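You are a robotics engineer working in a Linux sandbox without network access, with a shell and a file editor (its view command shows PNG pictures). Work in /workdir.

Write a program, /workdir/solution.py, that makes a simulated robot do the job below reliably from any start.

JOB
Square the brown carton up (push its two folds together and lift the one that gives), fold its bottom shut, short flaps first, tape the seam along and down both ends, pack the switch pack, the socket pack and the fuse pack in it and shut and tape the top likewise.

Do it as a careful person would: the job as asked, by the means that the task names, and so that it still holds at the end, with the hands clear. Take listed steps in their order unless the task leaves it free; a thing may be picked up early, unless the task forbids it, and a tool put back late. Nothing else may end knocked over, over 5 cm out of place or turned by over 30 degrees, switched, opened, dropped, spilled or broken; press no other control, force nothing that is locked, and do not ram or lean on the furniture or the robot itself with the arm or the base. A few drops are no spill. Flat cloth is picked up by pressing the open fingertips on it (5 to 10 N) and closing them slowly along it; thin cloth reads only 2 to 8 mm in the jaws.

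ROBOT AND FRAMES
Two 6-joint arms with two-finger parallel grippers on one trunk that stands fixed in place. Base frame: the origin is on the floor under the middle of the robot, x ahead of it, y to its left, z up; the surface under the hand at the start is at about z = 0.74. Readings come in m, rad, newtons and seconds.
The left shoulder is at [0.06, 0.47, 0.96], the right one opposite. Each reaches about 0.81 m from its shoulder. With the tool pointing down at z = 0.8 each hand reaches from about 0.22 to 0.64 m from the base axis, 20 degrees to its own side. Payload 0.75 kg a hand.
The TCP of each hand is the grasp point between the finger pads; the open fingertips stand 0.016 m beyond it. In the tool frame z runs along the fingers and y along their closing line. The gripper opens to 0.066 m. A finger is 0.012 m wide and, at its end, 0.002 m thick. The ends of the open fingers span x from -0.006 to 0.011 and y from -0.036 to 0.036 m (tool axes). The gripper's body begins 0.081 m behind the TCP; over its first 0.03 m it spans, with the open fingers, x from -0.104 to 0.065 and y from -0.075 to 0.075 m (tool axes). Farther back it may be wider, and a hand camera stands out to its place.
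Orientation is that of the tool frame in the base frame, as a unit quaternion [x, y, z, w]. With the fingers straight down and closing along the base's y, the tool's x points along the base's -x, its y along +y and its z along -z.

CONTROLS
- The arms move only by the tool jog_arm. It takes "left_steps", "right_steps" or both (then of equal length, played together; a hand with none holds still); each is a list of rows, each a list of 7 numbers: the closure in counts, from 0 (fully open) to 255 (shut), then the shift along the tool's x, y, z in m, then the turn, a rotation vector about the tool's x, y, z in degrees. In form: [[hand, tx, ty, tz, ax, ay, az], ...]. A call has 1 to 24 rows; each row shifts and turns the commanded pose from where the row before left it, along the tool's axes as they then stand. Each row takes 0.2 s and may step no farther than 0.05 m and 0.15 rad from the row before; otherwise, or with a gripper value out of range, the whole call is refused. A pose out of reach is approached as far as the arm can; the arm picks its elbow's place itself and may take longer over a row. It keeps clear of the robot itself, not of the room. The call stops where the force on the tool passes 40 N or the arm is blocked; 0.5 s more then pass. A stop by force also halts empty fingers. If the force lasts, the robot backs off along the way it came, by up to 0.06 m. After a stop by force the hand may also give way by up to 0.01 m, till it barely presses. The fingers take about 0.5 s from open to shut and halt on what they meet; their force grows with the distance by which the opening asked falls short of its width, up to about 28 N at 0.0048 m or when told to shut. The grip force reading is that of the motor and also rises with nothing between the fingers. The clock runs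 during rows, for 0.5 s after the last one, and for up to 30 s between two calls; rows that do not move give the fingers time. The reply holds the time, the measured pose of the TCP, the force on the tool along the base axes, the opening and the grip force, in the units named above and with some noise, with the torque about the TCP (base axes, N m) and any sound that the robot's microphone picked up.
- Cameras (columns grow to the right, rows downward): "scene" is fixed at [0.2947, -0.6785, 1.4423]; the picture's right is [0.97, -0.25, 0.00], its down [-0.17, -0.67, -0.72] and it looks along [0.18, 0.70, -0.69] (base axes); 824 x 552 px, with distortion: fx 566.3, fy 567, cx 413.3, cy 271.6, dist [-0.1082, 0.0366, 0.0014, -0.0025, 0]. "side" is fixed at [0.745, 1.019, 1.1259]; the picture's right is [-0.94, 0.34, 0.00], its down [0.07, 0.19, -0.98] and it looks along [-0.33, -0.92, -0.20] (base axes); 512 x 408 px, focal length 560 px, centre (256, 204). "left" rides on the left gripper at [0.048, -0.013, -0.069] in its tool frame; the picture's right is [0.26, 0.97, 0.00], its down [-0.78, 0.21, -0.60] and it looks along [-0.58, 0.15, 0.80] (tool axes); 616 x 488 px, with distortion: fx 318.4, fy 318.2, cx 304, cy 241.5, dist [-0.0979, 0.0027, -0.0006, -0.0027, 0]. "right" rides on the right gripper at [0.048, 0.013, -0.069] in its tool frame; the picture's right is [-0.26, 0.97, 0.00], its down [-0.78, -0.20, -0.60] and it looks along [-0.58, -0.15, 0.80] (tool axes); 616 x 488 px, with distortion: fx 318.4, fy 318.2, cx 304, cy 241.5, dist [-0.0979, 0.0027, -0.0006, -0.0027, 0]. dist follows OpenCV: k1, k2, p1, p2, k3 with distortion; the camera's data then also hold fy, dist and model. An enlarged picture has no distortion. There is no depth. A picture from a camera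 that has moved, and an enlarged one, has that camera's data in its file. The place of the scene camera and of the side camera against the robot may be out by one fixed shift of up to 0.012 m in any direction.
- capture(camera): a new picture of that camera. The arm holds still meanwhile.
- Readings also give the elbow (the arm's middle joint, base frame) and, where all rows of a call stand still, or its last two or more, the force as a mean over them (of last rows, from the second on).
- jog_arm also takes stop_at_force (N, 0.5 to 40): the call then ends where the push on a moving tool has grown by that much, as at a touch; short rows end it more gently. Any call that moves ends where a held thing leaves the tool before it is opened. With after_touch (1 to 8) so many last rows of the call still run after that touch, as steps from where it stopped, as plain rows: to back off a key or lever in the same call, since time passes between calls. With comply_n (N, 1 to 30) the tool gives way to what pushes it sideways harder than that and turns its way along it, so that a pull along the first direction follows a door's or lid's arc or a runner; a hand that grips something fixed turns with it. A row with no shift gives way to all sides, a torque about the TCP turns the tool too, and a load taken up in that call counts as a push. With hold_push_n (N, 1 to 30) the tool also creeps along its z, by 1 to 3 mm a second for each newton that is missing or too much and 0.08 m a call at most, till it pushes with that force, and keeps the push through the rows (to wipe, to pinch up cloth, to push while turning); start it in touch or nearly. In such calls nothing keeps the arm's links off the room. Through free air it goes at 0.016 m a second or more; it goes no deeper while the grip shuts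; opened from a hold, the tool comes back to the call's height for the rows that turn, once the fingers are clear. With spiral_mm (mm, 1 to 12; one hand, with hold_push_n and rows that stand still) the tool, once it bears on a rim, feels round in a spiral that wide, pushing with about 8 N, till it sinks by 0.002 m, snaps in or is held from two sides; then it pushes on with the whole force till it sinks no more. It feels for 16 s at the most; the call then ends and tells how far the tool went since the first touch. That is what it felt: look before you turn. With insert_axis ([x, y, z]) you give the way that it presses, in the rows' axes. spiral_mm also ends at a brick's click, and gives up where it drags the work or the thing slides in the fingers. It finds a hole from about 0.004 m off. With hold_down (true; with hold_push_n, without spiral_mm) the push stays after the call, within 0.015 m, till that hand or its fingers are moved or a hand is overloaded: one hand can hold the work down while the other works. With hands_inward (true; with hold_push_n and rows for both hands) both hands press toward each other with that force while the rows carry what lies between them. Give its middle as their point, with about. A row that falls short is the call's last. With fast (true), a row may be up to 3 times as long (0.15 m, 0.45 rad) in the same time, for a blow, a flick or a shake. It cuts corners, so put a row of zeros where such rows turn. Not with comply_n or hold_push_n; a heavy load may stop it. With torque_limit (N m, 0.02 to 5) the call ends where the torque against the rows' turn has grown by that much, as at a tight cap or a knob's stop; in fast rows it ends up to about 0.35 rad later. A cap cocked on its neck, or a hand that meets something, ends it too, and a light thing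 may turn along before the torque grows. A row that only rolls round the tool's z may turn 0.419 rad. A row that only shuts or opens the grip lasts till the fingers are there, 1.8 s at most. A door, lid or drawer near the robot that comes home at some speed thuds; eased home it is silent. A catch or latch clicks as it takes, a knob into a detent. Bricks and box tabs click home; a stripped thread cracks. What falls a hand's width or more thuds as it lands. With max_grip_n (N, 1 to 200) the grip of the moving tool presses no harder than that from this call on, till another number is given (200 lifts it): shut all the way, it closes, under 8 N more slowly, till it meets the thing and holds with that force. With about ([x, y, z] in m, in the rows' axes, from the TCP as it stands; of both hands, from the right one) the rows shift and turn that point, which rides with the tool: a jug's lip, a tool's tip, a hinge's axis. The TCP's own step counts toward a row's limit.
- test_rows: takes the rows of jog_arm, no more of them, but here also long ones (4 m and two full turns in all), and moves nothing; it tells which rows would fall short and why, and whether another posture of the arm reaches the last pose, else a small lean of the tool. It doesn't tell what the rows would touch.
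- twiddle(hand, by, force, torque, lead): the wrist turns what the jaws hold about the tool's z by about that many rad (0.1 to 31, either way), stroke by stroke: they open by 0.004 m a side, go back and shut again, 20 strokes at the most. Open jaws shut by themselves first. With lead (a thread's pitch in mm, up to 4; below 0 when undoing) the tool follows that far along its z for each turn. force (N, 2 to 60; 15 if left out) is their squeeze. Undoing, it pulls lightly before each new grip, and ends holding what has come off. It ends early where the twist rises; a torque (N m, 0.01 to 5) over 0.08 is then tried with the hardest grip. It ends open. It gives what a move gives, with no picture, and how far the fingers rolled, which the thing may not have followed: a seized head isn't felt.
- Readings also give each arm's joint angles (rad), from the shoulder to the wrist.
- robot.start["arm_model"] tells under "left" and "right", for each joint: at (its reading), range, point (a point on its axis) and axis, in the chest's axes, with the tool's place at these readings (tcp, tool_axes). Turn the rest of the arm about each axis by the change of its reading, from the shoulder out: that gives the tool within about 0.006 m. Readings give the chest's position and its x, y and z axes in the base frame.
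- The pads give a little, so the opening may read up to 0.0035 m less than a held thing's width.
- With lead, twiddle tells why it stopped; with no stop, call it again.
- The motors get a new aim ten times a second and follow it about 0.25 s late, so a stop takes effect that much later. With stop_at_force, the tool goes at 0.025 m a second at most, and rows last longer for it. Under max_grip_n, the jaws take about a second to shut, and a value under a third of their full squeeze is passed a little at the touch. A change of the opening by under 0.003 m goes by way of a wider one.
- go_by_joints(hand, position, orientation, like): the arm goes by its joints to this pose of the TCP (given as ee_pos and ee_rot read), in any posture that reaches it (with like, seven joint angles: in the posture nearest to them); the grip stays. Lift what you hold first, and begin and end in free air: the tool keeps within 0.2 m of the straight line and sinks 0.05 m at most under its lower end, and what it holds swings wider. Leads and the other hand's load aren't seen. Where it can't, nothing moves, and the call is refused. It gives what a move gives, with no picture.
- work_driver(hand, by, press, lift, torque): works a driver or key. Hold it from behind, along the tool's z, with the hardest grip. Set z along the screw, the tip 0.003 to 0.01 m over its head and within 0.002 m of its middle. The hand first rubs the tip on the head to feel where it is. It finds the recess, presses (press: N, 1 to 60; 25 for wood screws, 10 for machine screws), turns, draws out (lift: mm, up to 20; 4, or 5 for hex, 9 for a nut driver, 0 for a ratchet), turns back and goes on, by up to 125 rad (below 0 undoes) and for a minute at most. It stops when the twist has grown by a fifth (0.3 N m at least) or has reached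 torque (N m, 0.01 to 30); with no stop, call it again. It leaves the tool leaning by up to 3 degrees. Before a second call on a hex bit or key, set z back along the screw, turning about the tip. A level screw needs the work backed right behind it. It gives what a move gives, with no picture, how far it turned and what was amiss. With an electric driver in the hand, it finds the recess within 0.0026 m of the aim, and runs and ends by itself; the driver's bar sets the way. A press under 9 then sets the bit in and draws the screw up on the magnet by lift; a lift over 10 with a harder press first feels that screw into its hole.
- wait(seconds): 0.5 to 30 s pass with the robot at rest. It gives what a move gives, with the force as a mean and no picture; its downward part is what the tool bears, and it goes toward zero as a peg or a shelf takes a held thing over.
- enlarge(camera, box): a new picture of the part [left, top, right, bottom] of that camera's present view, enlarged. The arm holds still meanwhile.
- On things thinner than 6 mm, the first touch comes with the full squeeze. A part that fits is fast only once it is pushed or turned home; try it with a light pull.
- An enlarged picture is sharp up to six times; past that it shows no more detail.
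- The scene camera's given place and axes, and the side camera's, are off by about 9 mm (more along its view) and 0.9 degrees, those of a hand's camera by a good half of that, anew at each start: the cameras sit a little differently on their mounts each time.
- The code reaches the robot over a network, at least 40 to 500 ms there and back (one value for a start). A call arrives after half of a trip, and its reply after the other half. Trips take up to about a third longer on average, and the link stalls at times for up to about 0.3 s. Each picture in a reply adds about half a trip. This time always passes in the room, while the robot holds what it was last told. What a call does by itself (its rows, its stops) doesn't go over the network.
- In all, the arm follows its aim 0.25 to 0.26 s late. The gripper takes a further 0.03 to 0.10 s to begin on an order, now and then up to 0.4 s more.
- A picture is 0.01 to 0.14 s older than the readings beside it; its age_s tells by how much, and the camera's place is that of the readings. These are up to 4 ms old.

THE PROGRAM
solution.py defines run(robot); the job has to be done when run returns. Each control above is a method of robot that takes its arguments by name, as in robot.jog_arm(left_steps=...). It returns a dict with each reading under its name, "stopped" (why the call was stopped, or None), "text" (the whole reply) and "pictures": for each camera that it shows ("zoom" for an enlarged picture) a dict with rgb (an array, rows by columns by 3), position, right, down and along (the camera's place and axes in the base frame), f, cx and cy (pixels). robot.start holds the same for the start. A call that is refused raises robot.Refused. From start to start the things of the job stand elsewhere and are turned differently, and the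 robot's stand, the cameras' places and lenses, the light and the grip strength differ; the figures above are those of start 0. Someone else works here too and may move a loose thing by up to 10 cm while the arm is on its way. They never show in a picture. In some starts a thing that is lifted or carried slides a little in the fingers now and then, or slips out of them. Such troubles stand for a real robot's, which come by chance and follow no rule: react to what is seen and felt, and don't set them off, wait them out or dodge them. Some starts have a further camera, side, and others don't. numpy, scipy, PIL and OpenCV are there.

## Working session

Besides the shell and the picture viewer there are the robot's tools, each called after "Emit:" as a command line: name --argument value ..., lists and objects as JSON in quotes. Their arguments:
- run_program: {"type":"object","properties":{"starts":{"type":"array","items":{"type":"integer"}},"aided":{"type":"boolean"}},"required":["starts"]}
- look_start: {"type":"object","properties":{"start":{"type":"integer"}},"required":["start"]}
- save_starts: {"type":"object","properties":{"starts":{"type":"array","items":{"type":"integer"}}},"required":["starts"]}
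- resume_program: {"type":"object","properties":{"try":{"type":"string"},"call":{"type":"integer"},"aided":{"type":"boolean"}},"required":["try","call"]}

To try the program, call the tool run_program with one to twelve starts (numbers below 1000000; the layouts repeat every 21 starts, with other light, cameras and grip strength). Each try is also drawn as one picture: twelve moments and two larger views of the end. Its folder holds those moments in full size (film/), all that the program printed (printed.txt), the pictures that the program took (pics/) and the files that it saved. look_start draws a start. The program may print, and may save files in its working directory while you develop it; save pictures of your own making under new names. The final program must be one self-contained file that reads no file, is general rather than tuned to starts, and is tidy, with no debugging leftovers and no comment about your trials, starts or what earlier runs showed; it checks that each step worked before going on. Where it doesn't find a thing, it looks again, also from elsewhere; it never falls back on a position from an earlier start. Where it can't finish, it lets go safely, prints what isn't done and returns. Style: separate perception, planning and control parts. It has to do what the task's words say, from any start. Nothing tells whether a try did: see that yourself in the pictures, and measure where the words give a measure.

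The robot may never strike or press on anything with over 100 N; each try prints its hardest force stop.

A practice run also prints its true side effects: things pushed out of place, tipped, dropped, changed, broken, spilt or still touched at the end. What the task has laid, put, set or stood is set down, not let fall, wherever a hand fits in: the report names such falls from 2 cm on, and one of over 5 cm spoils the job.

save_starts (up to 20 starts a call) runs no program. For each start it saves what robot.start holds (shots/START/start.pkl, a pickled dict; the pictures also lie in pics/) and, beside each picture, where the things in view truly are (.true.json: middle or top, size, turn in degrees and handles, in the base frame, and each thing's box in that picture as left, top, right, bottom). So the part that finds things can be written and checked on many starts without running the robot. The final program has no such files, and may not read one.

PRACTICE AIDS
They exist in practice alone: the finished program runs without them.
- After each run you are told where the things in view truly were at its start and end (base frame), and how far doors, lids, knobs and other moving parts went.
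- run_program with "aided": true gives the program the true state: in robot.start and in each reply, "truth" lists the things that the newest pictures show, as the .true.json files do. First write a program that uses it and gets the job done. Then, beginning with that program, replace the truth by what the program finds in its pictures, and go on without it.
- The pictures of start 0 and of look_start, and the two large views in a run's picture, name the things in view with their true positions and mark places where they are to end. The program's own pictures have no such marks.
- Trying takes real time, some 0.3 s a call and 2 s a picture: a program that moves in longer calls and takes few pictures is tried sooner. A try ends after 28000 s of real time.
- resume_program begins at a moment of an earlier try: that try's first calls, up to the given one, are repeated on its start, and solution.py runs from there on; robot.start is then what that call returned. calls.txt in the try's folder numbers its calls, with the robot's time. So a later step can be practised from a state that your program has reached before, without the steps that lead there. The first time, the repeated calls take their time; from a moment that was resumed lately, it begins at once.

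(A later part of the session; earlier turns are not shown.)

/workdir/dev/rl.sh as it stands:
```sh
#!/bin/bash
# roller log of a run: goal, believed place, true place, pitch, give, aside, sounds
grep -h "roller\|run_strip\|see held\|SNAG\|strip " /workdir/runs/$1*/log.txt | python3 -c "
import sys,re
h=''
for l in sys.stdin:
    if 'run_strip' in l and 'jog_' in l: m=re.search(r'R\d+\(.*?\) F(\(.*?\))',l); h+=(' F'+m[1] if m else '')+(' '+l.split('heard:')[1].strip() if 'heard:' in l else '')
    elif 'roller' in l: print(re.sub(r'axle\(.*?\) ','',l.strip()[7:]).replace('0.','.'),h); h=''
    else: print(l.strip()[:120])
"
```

```bash
cd /workdir && dev/rl.sh 077_start28 | sed -n '38,100p' | cut -c1-190
```

```text
285 see held n2 q[0.46] 0s (1 1 -0)(0 0 0) err(-2 1 -2) err(-2 -1 -2)
319 see held n2 q[] 0s (-1 -0 -0)(-1 -0 0) err(-3 1 -3) err(-2 1 -3)
430 see held n2 q[0.75] 1s (-2 -1 -5)(1 7 -1)
(.147, -.048, 87) (148 -1 -48) true(149 1 -46) p86 give (0 0 0) aside -6  F(1 -0 -0)
(.147, -.048, 87) (145 -2 -49) true(146 -2 -48) p86 give (0 0 0) aside -7  F(9 7 -4)
(.106, -.048, 88) (126 -4 -50) true(124 -4 -48) p85 give (5 0 0) aside -6  F(13 4 -5) F(-2 -7 -6)
(.097, -.048, 90) (126 -4 -49) true(123 -2 -49) p82 give (19 0 0) aside -5  F(2 -2 -1) rip F(14 1 -5) F(7 -4 -5)
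(.098, -.036, 88) (126 -5 -39) true(126 0 -39) p79 give (21 0 0) aside -4  F(4 -4 -10) rip
(.098, -.022, 87) (126 -5 -24) true(125 1 -23) p78 give (21 0 0) aside -4  F(5 -5 -10)
(.098, -.008, 86) (126 -5 -12) true(125 -0 -12) p78 give (21 0 0) aside -3  F(5 -4 -10) rip
(.092, .002, 85) (104 -3 -2) true(123 4 -1) p77 give (0 0 0) aside -4  F(2 0 -8)
(.096, .009, 85) (102 -2 5) true(119 3 6) p79 give (0 0 0) aside -5  F(2 -0 -10)
(.094, .005, 83) (105 -0 12) true(120 5 5) p77 give (0 0 9) aside -9  F(10 5 0) F(9 5 2) rip
(.082, .003, 77) (104 -6 12) true(119 -0 5) p70 give (0 0 11) aside -8  F(8 0 0)
(.068, .003, 72) (99 -4 12) true(119 1 6) p63 give (0 0 13) aside -8  F(-1 -12 -2)
(.05, .002, 70) (87 -1 12) true(111 2 12) p59 give (0 0 10) aside -10  F(1 -10 3)
(.028, .002, 70) (37 0 12) true(61 4 11) p61 give (0 0 8) aside -13  F(-2 -8 1) rip
(0, .001, 65) (6 -7 12) true(28 -2 12) p56 give (0 0 10) aside -11  F(-2 -8 -0) rip, rip
(-.03, 0, 60) (-23 -3 12) true(-2 2 12) p51 give (0 0 12) aside -12  F(-0 -10 -0) rip
(-.06, -.001, 52) (-54 -6 12) true(-36 -0 11) p44 give (0 0 16) aside -10  F(1 -11 -1) rip, rip
(-.09, -.002, 45) (-83 -4 12) true(-65 0 11) p36 give (0 0 18) aside -10  F(0 -14 -1) rip, rip
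(-.107, -.002, 42) (-99 -4 12) true(-83 0 11) p33 give (0 0 18) aside -10  F(1 -16 1) rip
(-.121, 0, 40) (-115 -5 11) true(-100 0 11) p31 give (0 0 18) aside -10  F(2 -18 -1) rip
(-.14, -.007, 37) (-143 -9 -7) true(-145 -7 -24) p37 give (0 0 18) aside -6  F(2 -14 -4)
(-.112, -.007, 36) (-126 -8 -13) true(-129 -7 -33) p38 give (-3 0 18) aside -3  F(-5 25 -6)
(-.105, -.007, 35) (-126 -5 -14) true(-128 2 -43) p41 give (-12 0 18) aside 1  F(-5 23 -5) F(-5 24 -5) F(-6 24 -6) rip
(-.105, -.012, 35) (-126 -4 -16) true(-129 4 -45) p41 give (-11 0 18) aside 0  F(-4 2 -1)
(-.105, -.017, 35) (-126 -3 -21) true(-128 6 -49) p41 give (-12 0 18) aside -0  F(-4 7 -0)
(-.105, -.022, 35) (-126 -2 -22) true(-128 5 -51) p41 give (-12 0 18) aside -2  F(-3 0 -1)
(-.105, -.027, 35) (-126 -5 -33) true(-128 2 -61) p41 give (-12 0 18) aside -1  F(-5 10 -2) snap, rip
(-.105, -.032, 35) (-126 -5 -36) true(-129 1 -65) p41 give (-12 0 18) aside -1  F(-4 4 -0)
(-.105, -.037, 35) (-126 -5 -39) true(-128 2 -68) p41 give (-12 0 18) aside -0  F(-2 -14 -3) rip
(-.126, -.046, 60) (-145 0 -44) true(-149 2 -66) p65 give (-12 0 18) aside -3  F(-3 16 -2)
(-.16, -.04, 62) (-160 -2 -40) true(-162 -1 -62) p66 give (-12 0 18) aside -4  F(-1 -15 -5)
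(-.165, .07, 66) (-165 -4 69) true(-169 -1 48) p70 give (-12 0 18) aside -4  F(-2 -16 -10) snap
strip |rrr||rr|rrrrrrr|r|r||r||||sr||r|s (-12 0 18) lateral -7 6
485 see held n2 q[] 0s (-5 1 -7)(3 8 -2)
(.147, -.048, 87) (145 -2 -47) true(143 -3 -44) p87 give (0 0 0) aside -6  F(1 -1 -0)
(.147, -.048, 87) (146 -4 -51) true(145 -3 -49) p86 give (0 0 0) aside -6  F(10 6 -3)
(.106, -.048, 88) (126 -4 -50) true(125 -3 -49) p83 give (10 0 0) aside -5  F(12 6 -4) F(13 3 -3)
(.097, -.048, 90) (126 -3 -50) true(125 3 -51) p79 give (28 0 0) aside -4  F(0 -3 -3) rip F(-4 -11 -6) F(14 3 -4) F(14 3 -4)
(.098, -.036, 88) (126 -4 -38) true(125 1 -37) p77 give (27 0 0) aside -4  F(8 -3 -9) rip
(.098, -.022, 87) (126 -6 -25) true(125 -0 -24) p76 give (28 0 0) aside -2  F(5 -4 -10)
(.098, -.008, 86) (126 -4 -12) true(125 3 -11) p75 give (28 0 0) aside -3  F(5 -4 -12) rip
(.092, .002, 85) (98 -2 0) true(122 5 1) p76 give (0 0 0) aside -4  F(1 -0 -9)
(.096, .009, 85) (99 -3 7) true(118 4 6) p78 give (0 0 0) aside -5  F(0 0 -10)
(.094, .005, 83) (103 -1 12) true(117 6 6) p77 give (0 0 8) aside -9  F(10 7 -1) F(8 7 0) rip
(.082, .003, 77) (104 -4 12) true(125 4 -23) p68 give (0 0 39) aside -4  F(6 -1 2) F(4 -3 3) rip F(4 -2 1) F(3 -1 1) F(4 -1 1) rip
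SNAG the carton is not felt where it was seen |rrr| (99 -6 12) (0 0 47) true(125 -0 -28) p61 axle(-0 -1)
518 see held n2 q[0.62] 1s (-5 0 -8)(1 10 -2)
(.147, -.048, 87) (147 -9 -48) true(151 -7 -49) p85 give (0 0 0) aside -9  F(3 -4 1) F(0 -1 -1)
(.147, -.048, 87) (147 -11 -51) true(151 -7 -52) p85 give (0 0 0) aside -7  F(-6 -5 -4)
(.106, -.048, 88) (126 -8 -50) true(125 -6 -51) p84 give (8 0 0) aside -10  F(14 4 -4) F(14 4 -5)
(.097, -.048, 90) (126 -10 -50) true(125 -9 -53) p83 give (17 0 0) aside -9  F(12 6 -5) rip, snap, rip F(14 3 -2)
(.098, -.036, 88) (126 -11 -40) true(126 -7 -42) p80 give (21 0 0) aside -7  F(6 -3 -10) snap, rip
(.098, -.022, 87) (126 -10 -26) true(126 -7 -28) p78 give (22 0 0) aside -6  F(5 -3 -10) rip
(.098, -.008, 86) (126 -8 -11) true(125 -6 -13) p77 give (22 0 0) aside -7  F(6 -3 -9) rip
(.092, .002, 85) (103 -7 1) true(125 -4 -1) p77 give (0 0 0) aside -8  F(1 0 -8)
(.096, .009, 85) (102 -7 8) true(120 -5 6) p79 give (0 0 0) aside -10  F(0 -0 -9)
(.094, .005, 83) (105 -6 12) true(120 -3 5) p77 give (0 0 7) aside -13  F(10 6 -0) F(8 6 2) rip
(.082, .003, 77) (107 -9 12) true(125 -9 -22) p69 give (0 0 35) aside -9  F(3 -4 -2) F(4 -3 2) rip F(5 -3 1) F(4 -3 0) F(4 -3 1) rip
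SNAG the carton is not felt where it was seen |rsrsrrr| (101 -12 12) (0 0 42) true(125 -11 -26) p62 axle(-1 -0)
549 see held n2 q[0.57] 1s (-9 -1 -11)(0 10 -1)
```

```bash
cd /workdir && ls runs/077_start27/film runs/077_start27/pics | tr '\n' ' ' | cut -c1-1500
```

```text
runs/077_start27/film: 00_0s.png 01_24s.png 02_60s.png 03_89s.png 04_121s.png 05_155s.png 06_208s.png 07_263s.png 08_333s.png 09_413s.png 10_542s.png 11_654s.png  runs/077_start27/pics: 000_left.json 000_left.png 000_right.json 000_right.png 000_scene.json 000_scene.png 000_side.json 000_side.png 004_left.json 004_left.png 007_left.json 007_left.png 010_left.json 010_left.png 012_left.json 012_left.png 015_left.json 015_left.png 017_left.json 017_left.png 023_left.json 023_left.png 028_left.json 028_left.png 033_right.json 033_right.png 036_right.json 036_right.png 039_right.json 039_right.png 041_right.json 041_right.png 044_right.json 044_right.png 046_right.json 046_right.png 049_right.json 049_right.png 055_right.json 055_right.png 056_scene.json 056_scene.png 068_left.json 068_left.png 084_left.json 084_left.png 085_right.json 085_right.png 094_left.json 094_left.png 097_left.json 097_left.png 125_left.json 125_left.png 126_right.json 126_right.png 143_left.json 143_left.png 144_right.json 144_right.png 164_left.json 164_left.png 165_right.json 165_right.png 184_left.json 184_left.png 185_right.json 185_right.png 187_right.json 187_right.png 200_left.json 200_left.png 203_left.json 203_left.png 227_left.json 227_left.png 229_left.json 229_left.png 252_left.json 252_left.png 254_left.json 254_left.png 278_left.json 278_left.png 280_left.json 280_left.png 308_right.json 308_right.png 311_left.json 311_left.png 312_right.json 312_right.png 
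```

View /workdir/runs/077_start27/film.png

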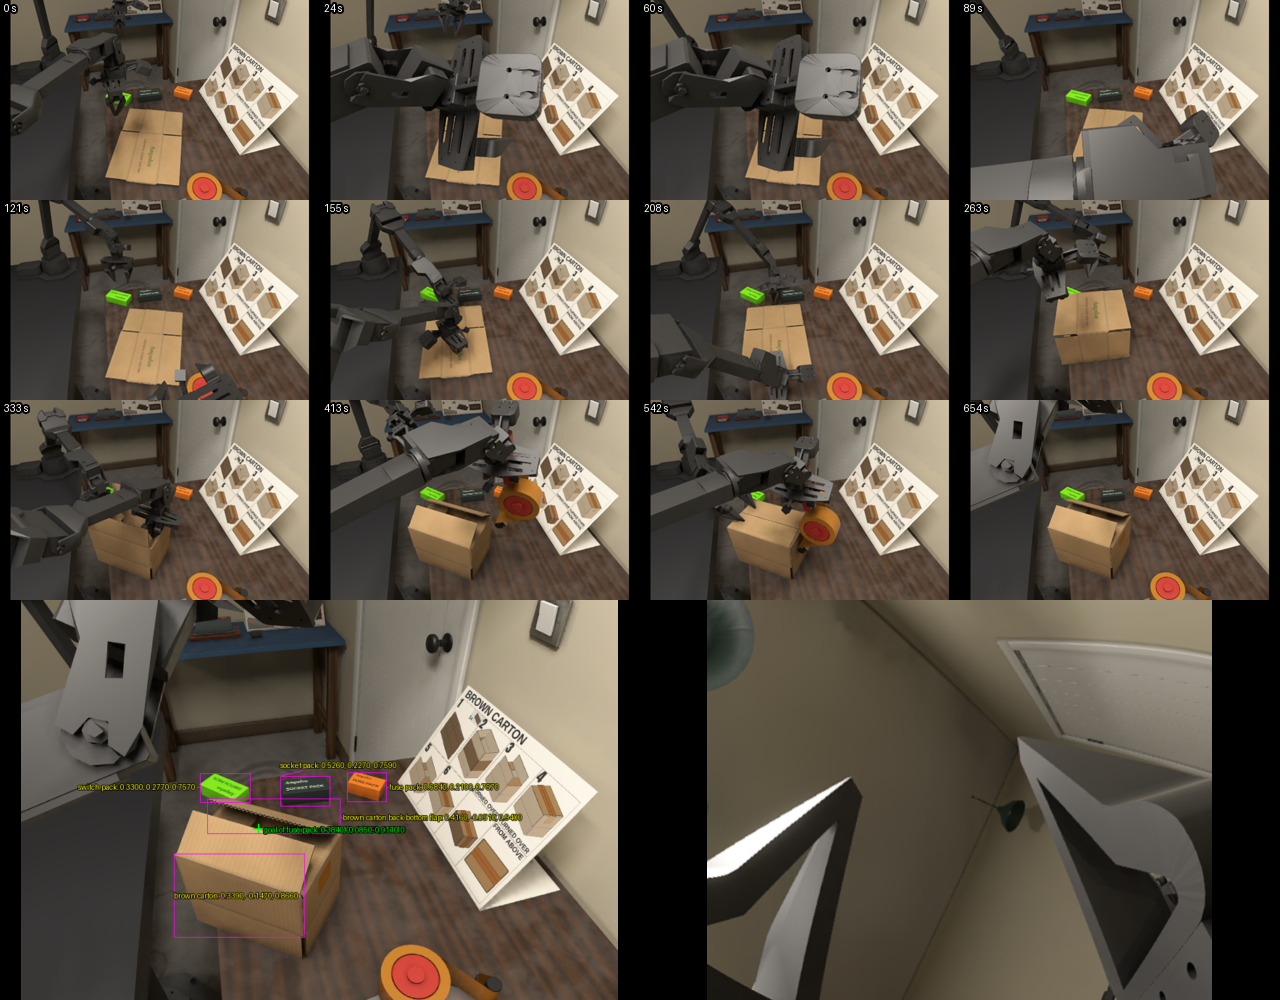

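```bash
cd /workdir && python3 - <<'E'
from PIL import Image
a=Image.open('runs/077_start27/film/11_654s.png'); print(a.size)
b=Image.open('runs/077_start27/pics/312_right.png'); 
c=Image.open('runs/077_start28/film/'+sorted(__import__('os').listdir('runs/077_start28/film'))[-1])
W,H=a.size
o=Image.new('RGB',(1400,1000))
o.paste(a.crop((int(W*.35),int(H*.45),int(W*.75),int(H*.95))).resize((700,560),Image.LANCZOS),(0,0)); o.paste(b,(700,0)); o.paste(c.resize((660,440)),(0,560))
o.save('v/a.png')
E
```

```text
(640, 400)
```

View /workdir/v/a.png

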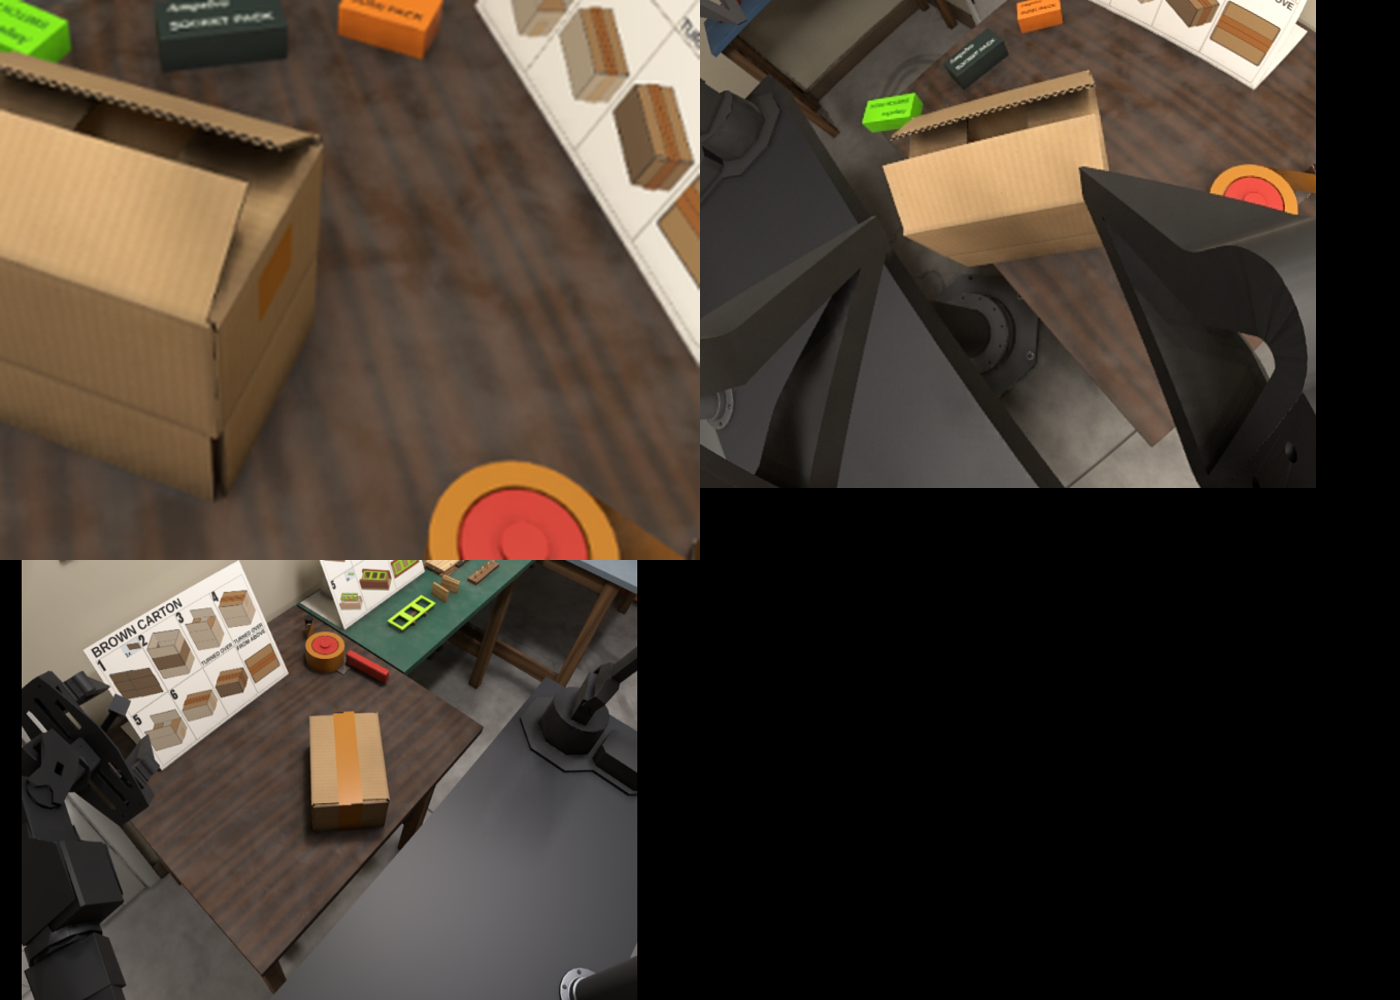

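```bash
cd /workdir && sed -n '/^166 see/,/SNAG/p' runs/077_start27/log.txt | grep -v roller | cut -c1-150; grep -h "run_strip" runs/076_start32/log.txt | head -12 | cut -c1-150;  grep -h "run_strip" runs/077_start26/log.txt | head -14 | cut -c1-150
```

```text
166 see held n2 q[0.72] 1s (4 -5 -2)(-1 9 0)
166 see carton n2 q[0.87] 0s err (0 1) -0.5 c-2 (-3 -3 -0 2) 
167 t424 jog_ hold_carton:2489<lay_tape L7(318 -44 993) F(4 -11 0) w66 | (387 -88 866) y-36 h-90 u0 c88 (90 90 52 52)
168 t427 jog_ hold_carton:2490<lay_tape L7(320 -48 929) F(0 -2 10) w66 | (387 -88 866) y-36 h-90 u0 c88 (90 90 80 81)
169 t428 jog_ hold_carton:2491<lay_tape L4(319 -46 921) F(-1 1 21) w66 | (387 -88 866) y-36 h-90 u0 c88 (90 90 90 90)
170 t430 jog_ run_strip:2524<lay_tape R6(522 -194 1047) F(0 -1 1) w22 | (387 -88 866) y-36 h-90 u0 c88 (90 90 90 90)
171 t432 jog_ run_strip:2524<lay_tape R1(520 -195 1041) F(12 7 -1) w22 | (387 -88 866) y-36 h-90 u0 c88 (90 90 90 90)
172 t435 jog_ run_strip:2525<lay_tape R10(498 -180 1043) F(15 4 -2) w22 | (387 -88 867) y-36 h-90 u0 c88 (90 90 90 90)
173 t436 jog_ run_strip:2525<lay_tape R2(497 -179 1043) F(13 3 -3) w22 | (387 -88 867) y-36 h-90 u0 c88 (90 90 90 90)
174 t437 jog_ run_strip:2525<lay_tape R2(494 -177 1046) F(-8 -7 -8) w22 | (385 -87 867) y-36 h-89 u1 c88 (90 90 90 90)
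175 t439 jog_ run_strip:2525<lay_tape R2(492 -174 1042) F(16 2 -2) w22 | (385 -87 867) y-36 h-89 u1 c88 (90 90 90 90)
176 t440 jog_ run_strip:2525<lay_tape R2(490 -173 1042) F(16 3 -1) w22 | (385 -87 867) y-36 h-89 u1 c88 (90 90 90 90)
177 t442 jog_ run_strip:2525<lay_tape R4(484 -167 1056) F(9 -2 -7) w22 | (383 -86 870) y-36 h-88 u2 c88 (90 90 90 90) heard: rip
178 t443 jog_ run_strip:2525<lay_tape R1(482 -166 1057) F(14 3 -1) w22 | (383 -86 870) y-36 h-88 u2 c88 (90 90 90 90)
179 t445 jog_ run_strip:2525<lay_tape R4(478 -166 1069) F(6 -3 -9) w22 | (381 -85 870) y-36 h-87 u3 c88 (90 90 90 90) heard: rip
180 t446 jog_ run_strip:2525<lay_tape R4(475 -160 1083) F(6 -2 -10) w22 | (381 -85 870) y-36 h-87 u3 c88 (90 90 90 90)
  SNAG the tape does not take |rr (126 -4 -13) (28 0 0) true(123 -3 -11) p80 axle(-1 -1)
170 t370 jog_ run_strip:2521<lay_tape R6(512 -180 1048) F(1 -1 -1) w22 | (375 -84 866) y-35 h-90 u0 c88 (90 90 90 90)
171 t371 jog_ run_strip:2521<lay_tape R1(512 -180 1045) F(12 6 -0) w22 | (375 -84 866) y-35 h-90 u0 c88 (90 90 90 90)
172 t374 jog_ run_strip:2522<lay_tape R11(487 -169 1047) F(14 3 -2) w22 | (375 -84 866) y-35 h-90 u0 c88 (90 90 90 90)
173 t375 jog_ run_strip:2522<lay_tape R3(481 -162 1046) F(14 2 -1) w22 | (375 -84 866) y-35 h-90 u0 c88 (90 90 90 90)
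174 t376 jog_ run_strip:2522<lay_tape R3(477 -157 1046) F(14 2 -2) w23 | (375 -84 866) y-35 h-90 u0 c88 (90 90 90 90)
175 t377 jog_ run_strip:2522<lay_tape R2(476 -156 1046) F(12 0 -3) w23 | (375 -84 866) y-35 h-90 u0 c88 (90 90 90 90)
176 t378 jog_ run_strip:2522<lay_tape R4(476 -156 1059) F(-3 -8 -9) w23 | (375 -84 867) y-35 h-90 u0 c88 (90 90 90 90) heard: rip
177 t380 jog_ run_strip:2522<lay_tape R4(476 -155 1075) F(-5 -9 -10) w23 | (375 -84 867) y-35 h-90 u0 c88 (90 90 90 90)
178 t381 jog_ run_strip:2522<lay_tape R4(476 -156 1088) F(-3 -9 -10) w23 | (375 -84 867) y-35 h-90 u0 c88 (90 90 90 90) heard: rip
192 t411 jog_ run_strip:2521<lay_tape R6(509 -191 1051) F(2 0 -1) w22 | (375 -84 866) y-35 h-90 u0 c88 (90 90 90 90)
193 t412 jog_ run_strip:2521<lay_tape R1(509 -191 1049) F(11 5 -1) w22 | (375 -84 866) y-35 h-90 u0 c88 (90 90 90 90)
194 t415 jog_ run_strip:2522<lay_tape R11(485 -180 1050) F(14 2 -1) w22 | (375 -84 866) y-35 h-90 u0 c88 (90 90 90 90)
161 t370 jog_ run_strip:2524<lay_tape R5(521 -185 1049) F(2 0 -2) w22 | (382 -85 866) y-37 h-90 u0 c88 (90 90 90 90)
162 t370 jog_ run_strip:2524<lay_tape R1(520 -187 1050) F(12 6 -2) w22 | (382 -85 866) y-37 h-90 u0 c88 (90 90 90 90)
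163 t373 jog_ run_strip:2525<lay_tape R10(500 -177 1052) F(13 4 -1) w22 | (382 -85 866) y-37 h-90 u0 c88 (90 90 90 90)
164 t374 jog_ run_strip:2525<lay_tape R1(501 -176 1052) F(-6 -7 -8) w22 | (382 -85 866) y-37 h-90 u0 c88 (90 90 90 90) heard: rip
165 t375 jog_ run_strip:2525<lay_tape R2(501 -176 1051) F(6 -5 -4) w22 | (382 -85 866) y-37 h-90 u0 c88 (90 90 90 90)
166 t376 jog_ run_strip:2525<lay_tape R4(497 -171 1061) F(5 -4 -10) w22 | (382 -85 867) y-37 h-90 u0 c88 (90 90 90 90) heard: rip
167 t378 jog_ run_strip:2525<lay_tape R4(495 -168 1075) F(6 -3 -11) w22 | (382 -85 867) y-37 h-90 u0 c88 (90 90 90 90)
168 t379 jog_ run_strip:2525<lay_tape R4(492 -166 1090) F(5 -4 -10) w22 | (382 -85 867) y-37 h-90 u0 c88 (90 90 90 90) heard: rip
169 t380 jog_ run_strip:2527<lay_tape R3(484 -157 1108) F(5 -3 -7) w22 | (382 -85 866) y-37 h-90 u0 c88 (90 90 90 90) heard: rip
170 t382 jog_ run_strip:2527<lay_tape R3(476 -153 1111) F(-0 1 -9) w22 | (382 -85 866) y-37 h-90 u0 c88 (90 90 90 90)
171 t383 jog_ run_strip:2527<lay_tape R3(468 -149 1112) F(10 4 2) w22 | (382 -85 866) y-37 h-90 u0 c88 (90 90 90 90)
172 t385 jog_ run_strip:2527<lay_tape R8(442 -132 1112) F(8 6 4) w22 | (382 -85 866) y-37 h-90 u0 c88 (90 90 90 90) heard: rip
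173 t387 jog_ run_strip:2527<lay_tape R8(417 -116 1110) F(8 7 4) w22 | (382 -85 866) y-37 h-90 u0 c88 (90 90 90 90) heard: rip
174 t389 jog_ run_strip:2527<lay_tape R7(396 -101 1109) F(3 3 3) w22 | (382 -85 866) y-37 h-90 u0 c88 (90 90 90 90) heard: rip
```

```bash
cd /workdir && cat dev/dbg.py; grep -h -A4 "push_folds:2193" runs/077_start2[5-9]/log.txt | cut -c1-170; grep -h "carry:225[012]" runs/077_start2[5-9]/log.txt | cut -c1-170 | head -30
```

```text
__name__='x'
exec(open('/workdir/dev/mock.py').read())
Control,Eyes=MControl,MEyes
def upto(n,k):
    global N; N=n; job=Job(FakeRobot)
    for name,f in job.steps()[:k]: f()
    return job
def why(job,h,plans,without=(),touch=(),opening=OPEN,n=6):
    arm=job.arms[h]; out=[]; boxes=job.scene.boxes(without)
    for i,p in enumerate(plans):
        P,T=interpolate([x for s in p.stages for x in s])
        for fl in (False,True):
            q=arm.joints(P,T,fl); m=joint_margin(q); k=m.argmin(); jump=np.nanmax(np.abs(np.diff(q,axis=0)),initial=0)
            g=[(job.planner.clearance(h,q,[b] if b else [],opening,touch).min(),b.name if b else 'table') for b in [None]+boxes]; g=min(g,key=lambda x:x[0])
            kk=job.planner.clearance(h,q,boxes,opening,touch).argmin()
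            out.append((min(m.min(),.6-jump),i,fl,k,len(q),q[k],g,kk))
    out.sort(key=lambda o:-o[0])
    for o in out[:n]: print(h,'m %.2f'%o[0],o[1:5],o[5],'gap %.3f'%o[6][0],o[6][1],o[7])
def real(path):
    """a mock job in the state of a recorded perception call or step"""
    d=pickle.load(open(glob.glob('/workdir/runs/'+path)[-1] if '*' in path else '/workdir/runs/'+path,'rb')); job=Job(FakeRobot); job.scene.__dict__.update(unplain(d['scene']).__dict__)
    for h in HANDS: a=job.arms[h]; a.offsets,a.seat,a.camera,_=d['arms'][h]
    got=unplain(d.get('got'))
    if isinstance(got,Carton): job.scene.carton=got
    if 'work' in d: job.work=unplain(d['work'])
    return job
def plot(scenes,name='a',extra=None):
    ims=[]
    for i,S in enumerate(scenes):
        im=np.full((300,400,3),255,np.uint8); px=lambda p:np.int32(np.c_[(.42-p[:,1]),(.87-p[:,0])]/.0025)
        cv2.fillConvexPoly(im,cv2.convexHull(px(S.table.corners())),(220,220,220))
        for b in S.boxes(('leaflet','beyond')):
            col={'sw':(0,200,0),'so':(0,0,0),'fu':(255,140,0),'gu':(255,0,0),'ca':(150,100,50)}.get(b.name[:2],(100,100,100)); cv2.polylines(im,[cv2.convexHull(px(b.corners()))],True,col)
        if extra: cv2.putText(im,str(extra[i]),(5,20),0,.6,(0,0,255),1)
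        ims.append(im)
    sheet(ims,min(4,len(ims)),400,name)
74 t164 jog_ push_folds:2193<square L3(407 79 740) F(1 4 -2) w0 R3(377 -297 743) F(-6 -8 8) w10 | (392 -107 746) y-95 h-0 u-1 c2 (0 -0 0 0)
75 t166 jog_ push_folds:2194<square L4(407 77 740) F(6 23 -1) w0 R4(377 -296 743) F(-3 -24 6) w7 | (392 -108 747) y-95 h-0 u-1 c2 (0 -0 0 0)
76 t168 jog_ push_folds:2196<square R11(376 -293 773) F(-6 -25 -2) w7 | (392 -107 762) y-95 h-0 u-1 c14 (0 -0 0 0)
77 t171 jog_ push_folds:2197<square L10(407 77 741) F(4 8 -2) w0 R10(378 -278 816) F(-3 -12 -2) w9 | (393 -98 784) y-95 h-0 u-1 c32 (0 -0 0 0)
78 t177 jog_ push_folds:2202<square L24(401 23 746) F(2 -0 1) w0 R24(380 -213 890) F(-7 -5 1) w10 | (391 -92 824) y-95 h-0 u-3 c89 (0 -0 0 0)
--
71 t162 jog_ push_folds:2193<square L3(370 85 741) F(3 6 -0) w0 R3(336 -290 744) F(-3 -12 16) w9 | (351 -98 746) y-95 h-0 u0 c2 (0 -0 0 0)
72 t164 jog_ push_folds:2194<square L4(369 85 741) F(5 22 -2) w0 R4(336 -290 743) F(-11 -25 9) w7 | (351 -99 746) y-95 h-0 u0 c2 (0 -0 0 0)
73 t167 jog_ push_folds:2196<square R11(338 -286 773) F(-5 -25 -4) w7 | (352 -98 760) y-95 h-0 u0 c13 (0 -0 0 0)
74 t169 jog_ push_folds:2197<square L10(369 85 741) F(0 11 -4) w0 R10(339 -271 815) F(-3 -12 -1) w9 | (352 -89 782) y-95 h-0 u0 c30 (0 -0 0 0)
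75 t175 jog_ push_folds:2202<square L24(360 31 746) F(-1 2 2) w0 R24(342 -206 891) F(-5 -6 3) w10 | (349 -84 821) y-94 h-0 u-2 c88 (0 -0 0 0)
--
81 t206 jog_ push_folds:2193<square L3(419 184 740) F(-0 6 -2) w0 R3(371 -188 743) F(-8 -9 16) w10 | (402 0 747) y-97 h-0 u-1 c2 (0 -0 0 0)
82 t208 jog_ push_folds:2194<square L4(417 182 740) F(2 22 0) w0 R4(372 -187 743) F(-5 -24 8) w7 | (402 -1 747) y-97 h-0 u-1 c2 (0 -0 0 0)
83 t211 jog_ push_folds:2196<square R11(373 -185 773) F(-3 -24 -2) w7 | (403 1 762) y-97 h-0 u-1 c14 (0 -0 0 0)
84 t214 jog_ push_folds:2197<square L10(418 182 741) F(0 10 -4) w0 R10(376 -171 814) F(-1 -12 -2) w9 | (405 8 783) y-97 h-0 u-1 c31 (0 -0 0 0)
85 t220 jog_ push_folds:2202<square L24(410 129 745) F(2 -0 2) w0 R24(381 -107 889) F(-6 -7 2) w10 | (403 14 823) y-97 h-0 u-2 c88 (0 -0 0 0)
--
50 t121 jog_ push_folds:2193<square L3(341 54 741) F(0 4 -0) w0 R3(428 -313 742) F(1 -6 10) w10 | (388 -130 747) y-77 h-0 u-1 c2 (0 -0 0 0)
51 t122 jog_ push_folds:2194<square L4(340 53 741) F(-5 23 2) w0 R4(428 -311 742) F(8 -23 4) w7 | (388 -131 747) y-77 h-0 u-1 c2 (0 -0 0 0)
52 t125 jog_ push_folds:2196<square R11(426 -309 772) F(4 -24 -3) w8 | (386 -130 763) y-77 h-0 u-1 c14 (0 -0 0 0)
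53 t128 jog_ push_folds:2197<square L10(341 51 742) F(-2 10 -2) w0 R10(424 -294 816) F(1 -11 -2) w9 | (385 -122 785) y-76 h-0 u-1 c32 (0 -0 0 0)
54 t133 jog_ push_folds:2202<square L24(351 1 746) F(-0 1 3) w0 R24(406 -229 890) F(0 -2 -3) w10 | (382 -115 825) y-76 h-0 u-3 c90 (0 -0 0 0)
--
59 t147 jog_ push_folds:2193<square L3(393 78 741) F(-2 7 -0) w0 R3(397 -301 743) F(-3 -7 9) w10 | (393 -114 747) y-90 h-0 u-1 c2 (0 -0 0 0)
60 t149 jog_ push_folds:2194<square L4(391 75 742) F(-1 23 -2) w0 R4(397 -301 743) F(-5 -24 5) w8 | (393 -115 747) y-90 h-0 u-1 c2 (0 0 0 0)
61 t152 jog_ push_folds:2196<square R11(396 -297 774) F(-2 -24 -2) w8 | (393 -113 763) y-90 h-0 u-1 c14 (0 0 0 0)
62 t154 jog_ push_folds:2197<square L10(392 75 742) F(1 10 -4) w0 R10(398 -282 815) F(-2 -12 -1) w9 | (394 -105 784) y-90 h-0 u-1 c32 (0 0 0 0)
63 t160 jog_ push_folds:2202<square L24(389 21 747) F(0 2 2) w0 R24(394 -218 890) F(-6 -5 0) w10 | (390 -99 824) y-89 h-0 u-3 c89 (0 0 0 0)
97 t223 jog_ carry:2250<turn_over L5(402 -3 824) F(1 7 2) w0 R5(376 -234 827) F(-7 -8 4) w66 | (392 -119 819) y-96 h-0 u0 c90 (0 -0 0 0)
98 t228 jog_ carry:2251<turn_over L24(331 20 932) F(3 -1 -3) w0 R24(438 -187 937) F(-6 -8 0) w66 | (377 -87 934) y-62 h-88 u-2 c88 (0 -0 0 0)
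99 t230 jog_ carry:2251<turn_over L4(296 -9 898) F(-6 12 2) w0 R4(477 -156 903) F(-9 -8 1) w66 | (381 -88 901) y-38 h-88 u-2 c89 (0 -0 0 0)
100 t232 jog_ carry:2252<turn_over L7(293 -11 860) F(-6 5 7) w0 R7(477 -155 867) F(7 -4 8) w66 | (379 -89 866) y-37 h-90 u0 c87 (0 -0 0 0)
225 t492 jog_ carry:2250<turn_over L5(286 -12 851) F(-8 10 2) w0 R5(478 -147 850) F(20 2 -4) w66 | (381 -79 867) y-35 h-90 u0 c88 (90 91 90 90)
226 t497 jog_ carry:2251<turn_over L24(347 49 944) F(-2 6 -8) w0 R24(425 -168 952) F(-0 -6 -3) w66 | (373 -65 947) y-73 h6 u1 c88 (90 90 90 90)
227 t502 jog_ carry:2251<turn_over L21(298 11 838) F(-6 10 4) w0 R21(469 -148 839) F(-8 -7 1) w66 | (381 -69 822) y-44 h80 u-4 c92 (0 -0 1 1)
228 t504 jog_ carry:2252<turn_over L7(298 10 799) F(-7 11 6) w0 R7(471 -147 801) F(-1 -6 5) w66 | (383 -70 792) y-45 h90 u-0 c92 (0 -0 1 1)
94 t221 jog_ carry:2250<turn_over L5(355 5 824) F(-4 10 2) w0 R5(333 -227 827) F(-6 -7 4) w66 | (347 -110 819) y-95 h-0 u0 c90 (-0 -0 0 0)
95 t227 jog_ carry:2251<turn_over L24(341 27 944) F(-2 4 3) w0 R24(424 -190 946) F(1 -6 -5) w66 | (375 -82 943) y-68 h-88 u-2 c90 (-0 -0 0 0)
96 t228 jog_ carry:2251<turn_over L5(294 -10 900) F(-7 11 2) w0 R5(476 -156 903) F(-8 -7 2) w66 | (378 -87 900) y-38 h-88 u-2 c89 (-0 -0 0 0)
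97 t230 jog_ carry:2252<turn_over L7(295 -10 862) F(-5 5 6) w0 R7(477 -156 868) F(6 -6 7) w66 | (379 -87 866) y-38 h-90 u0 c88 (-0 -0 0 0)
223 t503 jog_ carry:2250<turn_over L5(285 -19 852) F(-8 9 3) w0 R5(477 -155 849) F(18 0 -5) w66 | (381 -82 867) y-36 h-90 u0 c88 (90 90 90 90)
224 t509 jog_ carry:2251<turn_over L24(344 49 944) F(-1 4 -7) w0 R24(425 -167 950) F(0 -5 -5) w66 | (369 -63 947) y-71 h3 u0 c88 (90 90 90 90)
225 t514 jog_ carry:2251<turn_over L21(296 10 839) F(-6 9 4) w0 R21(470 -147 839) F(-5 -6 2) w66 | (379 -66 822) y-43 h82 u-4 c92 (-0 -0 1 1)
226 t516 jog_ carry:2252<turn_over L7(297 9 801) F(-10 14 11) w0 R7(471 -146 801) F(-4 -9 8) w66 | (381 -68 792) y-43 h90 u-0 c92 (-0 -0 1 1)
424 t949 jog_ carry:2250<set_straight L5(298 12 788) F(-6 10 3) w0 R5(460 -159 784) F(8 -2 -4) w66 | (377 -72 792) y-46 h90 u-0 c92 (88 88 51 52)
425 t950 jog_ carry:2251<set_straight L3(298 15 824) F(-3 4 -8) w0 R3(468 -147 824) F(-6 -8 1) w66 | (379 -63 806) y-43 h82 u-8 c92 (88 88 51 52)
426 t952 jog_ carry:2252<set_straight L7(297 10 794) F(-10 14 12) w0 R7(473 -145 792) F(-2 -7 6) w66 | (381 -68 792) y-43 h90 u-0 c92 (88 88 51 52)
104 t273 jog_ carry:2250<turn_over L5(402 100 825) F(-5 9 2) w0 R5(376 -130 827) F(-6 -8 3) w66 | (399 -16 819) y-96 h-0 u-0 c90 (-0 -0 0 0)
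105 t279 jog_ carry:2251<turn_over L24(341 26 946) F(-0 3 3) w0 R24(424 -190 945) F(10 -4 -6) w66 | (382 -85 943) y-68 h-84 u-2 c90 (-0 -0 0 0)
106 t281 jog_ carry:2251<turn_over L6(293 -10 900) F(-6 11 2) w0 R6(476 -155 902) F(-8 -8 2) w66 | (386 -89 900) y-38 h-88 u-2 c88 (-0 -0 0 0)
107 t283 jog_ carry:2252<turn_over L7(293 -11 863) F(-4 3 6) w0 R7(477 -154 865) F(5 -4 7) w65 | (385 -90 866) y-37 h-90 u0 c87 (-0 -0 0 0)
74 t185 jog_ carry:2250<turn_over L5(358 -21 823) F(-4 10 0) w0 R5(409 -249 825) F(9 -6 -4) w66 | (391 -137 819) y-77 h-0 u0 c91 (-0 -0 0 0)
75 t190 jog_ carry:2251<turn_over L24(332 20 934) F(4 -2 -5) w0 R24(440 -186 939) F(-5 -9 2) w66 | (384 -88 934) y-62 h-89 u-1 c88 (-0 -0 0 0)
76 t192 jog_ carry:2251<turn_over L4(294 -8 899) F(-7 11 1) w0 R4(477 -155 904) F(-6 -6 1) w66 | (385 -89 899) y-38 h-89 u-1 c89 (-0 -0 0 0)
77 t194 jog_ carry:2252<turn_over L7(294 -11 863) F(-5 3 6) w0 R7(480 -153 869) F(-6 -7 7) w66 | (387 -90 866) y-37 h-90 u0 c86 (-0 -0 0 0)
205 t466 jog_ carry:2250<turn_over L5(287 -17 851) F(-7 10 4) w0 R5(477 -155 851) F(15 -1 -3) w66 | (387 -87 867) y-36 h-90 u0 c88 (90 90 90 90)
206 t471 jog_ carry:2251<turn_over L24(346 49 944) F(0 4 -7) w0 R24(428 -167 952) F(1 -6 -3) w66 | (380 -67 950) y-71 h3 u2 c88 (90 90 90 90)
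207 t476 jog_ carry:2251<turn_over L21(298 10 838) F(-5 10 4) w0 R21(472 -148 840) F(-6 -7 2) w66 | (385 -73 824) y-44 h78 u-4 c92 (-0 -0 1 1)
```

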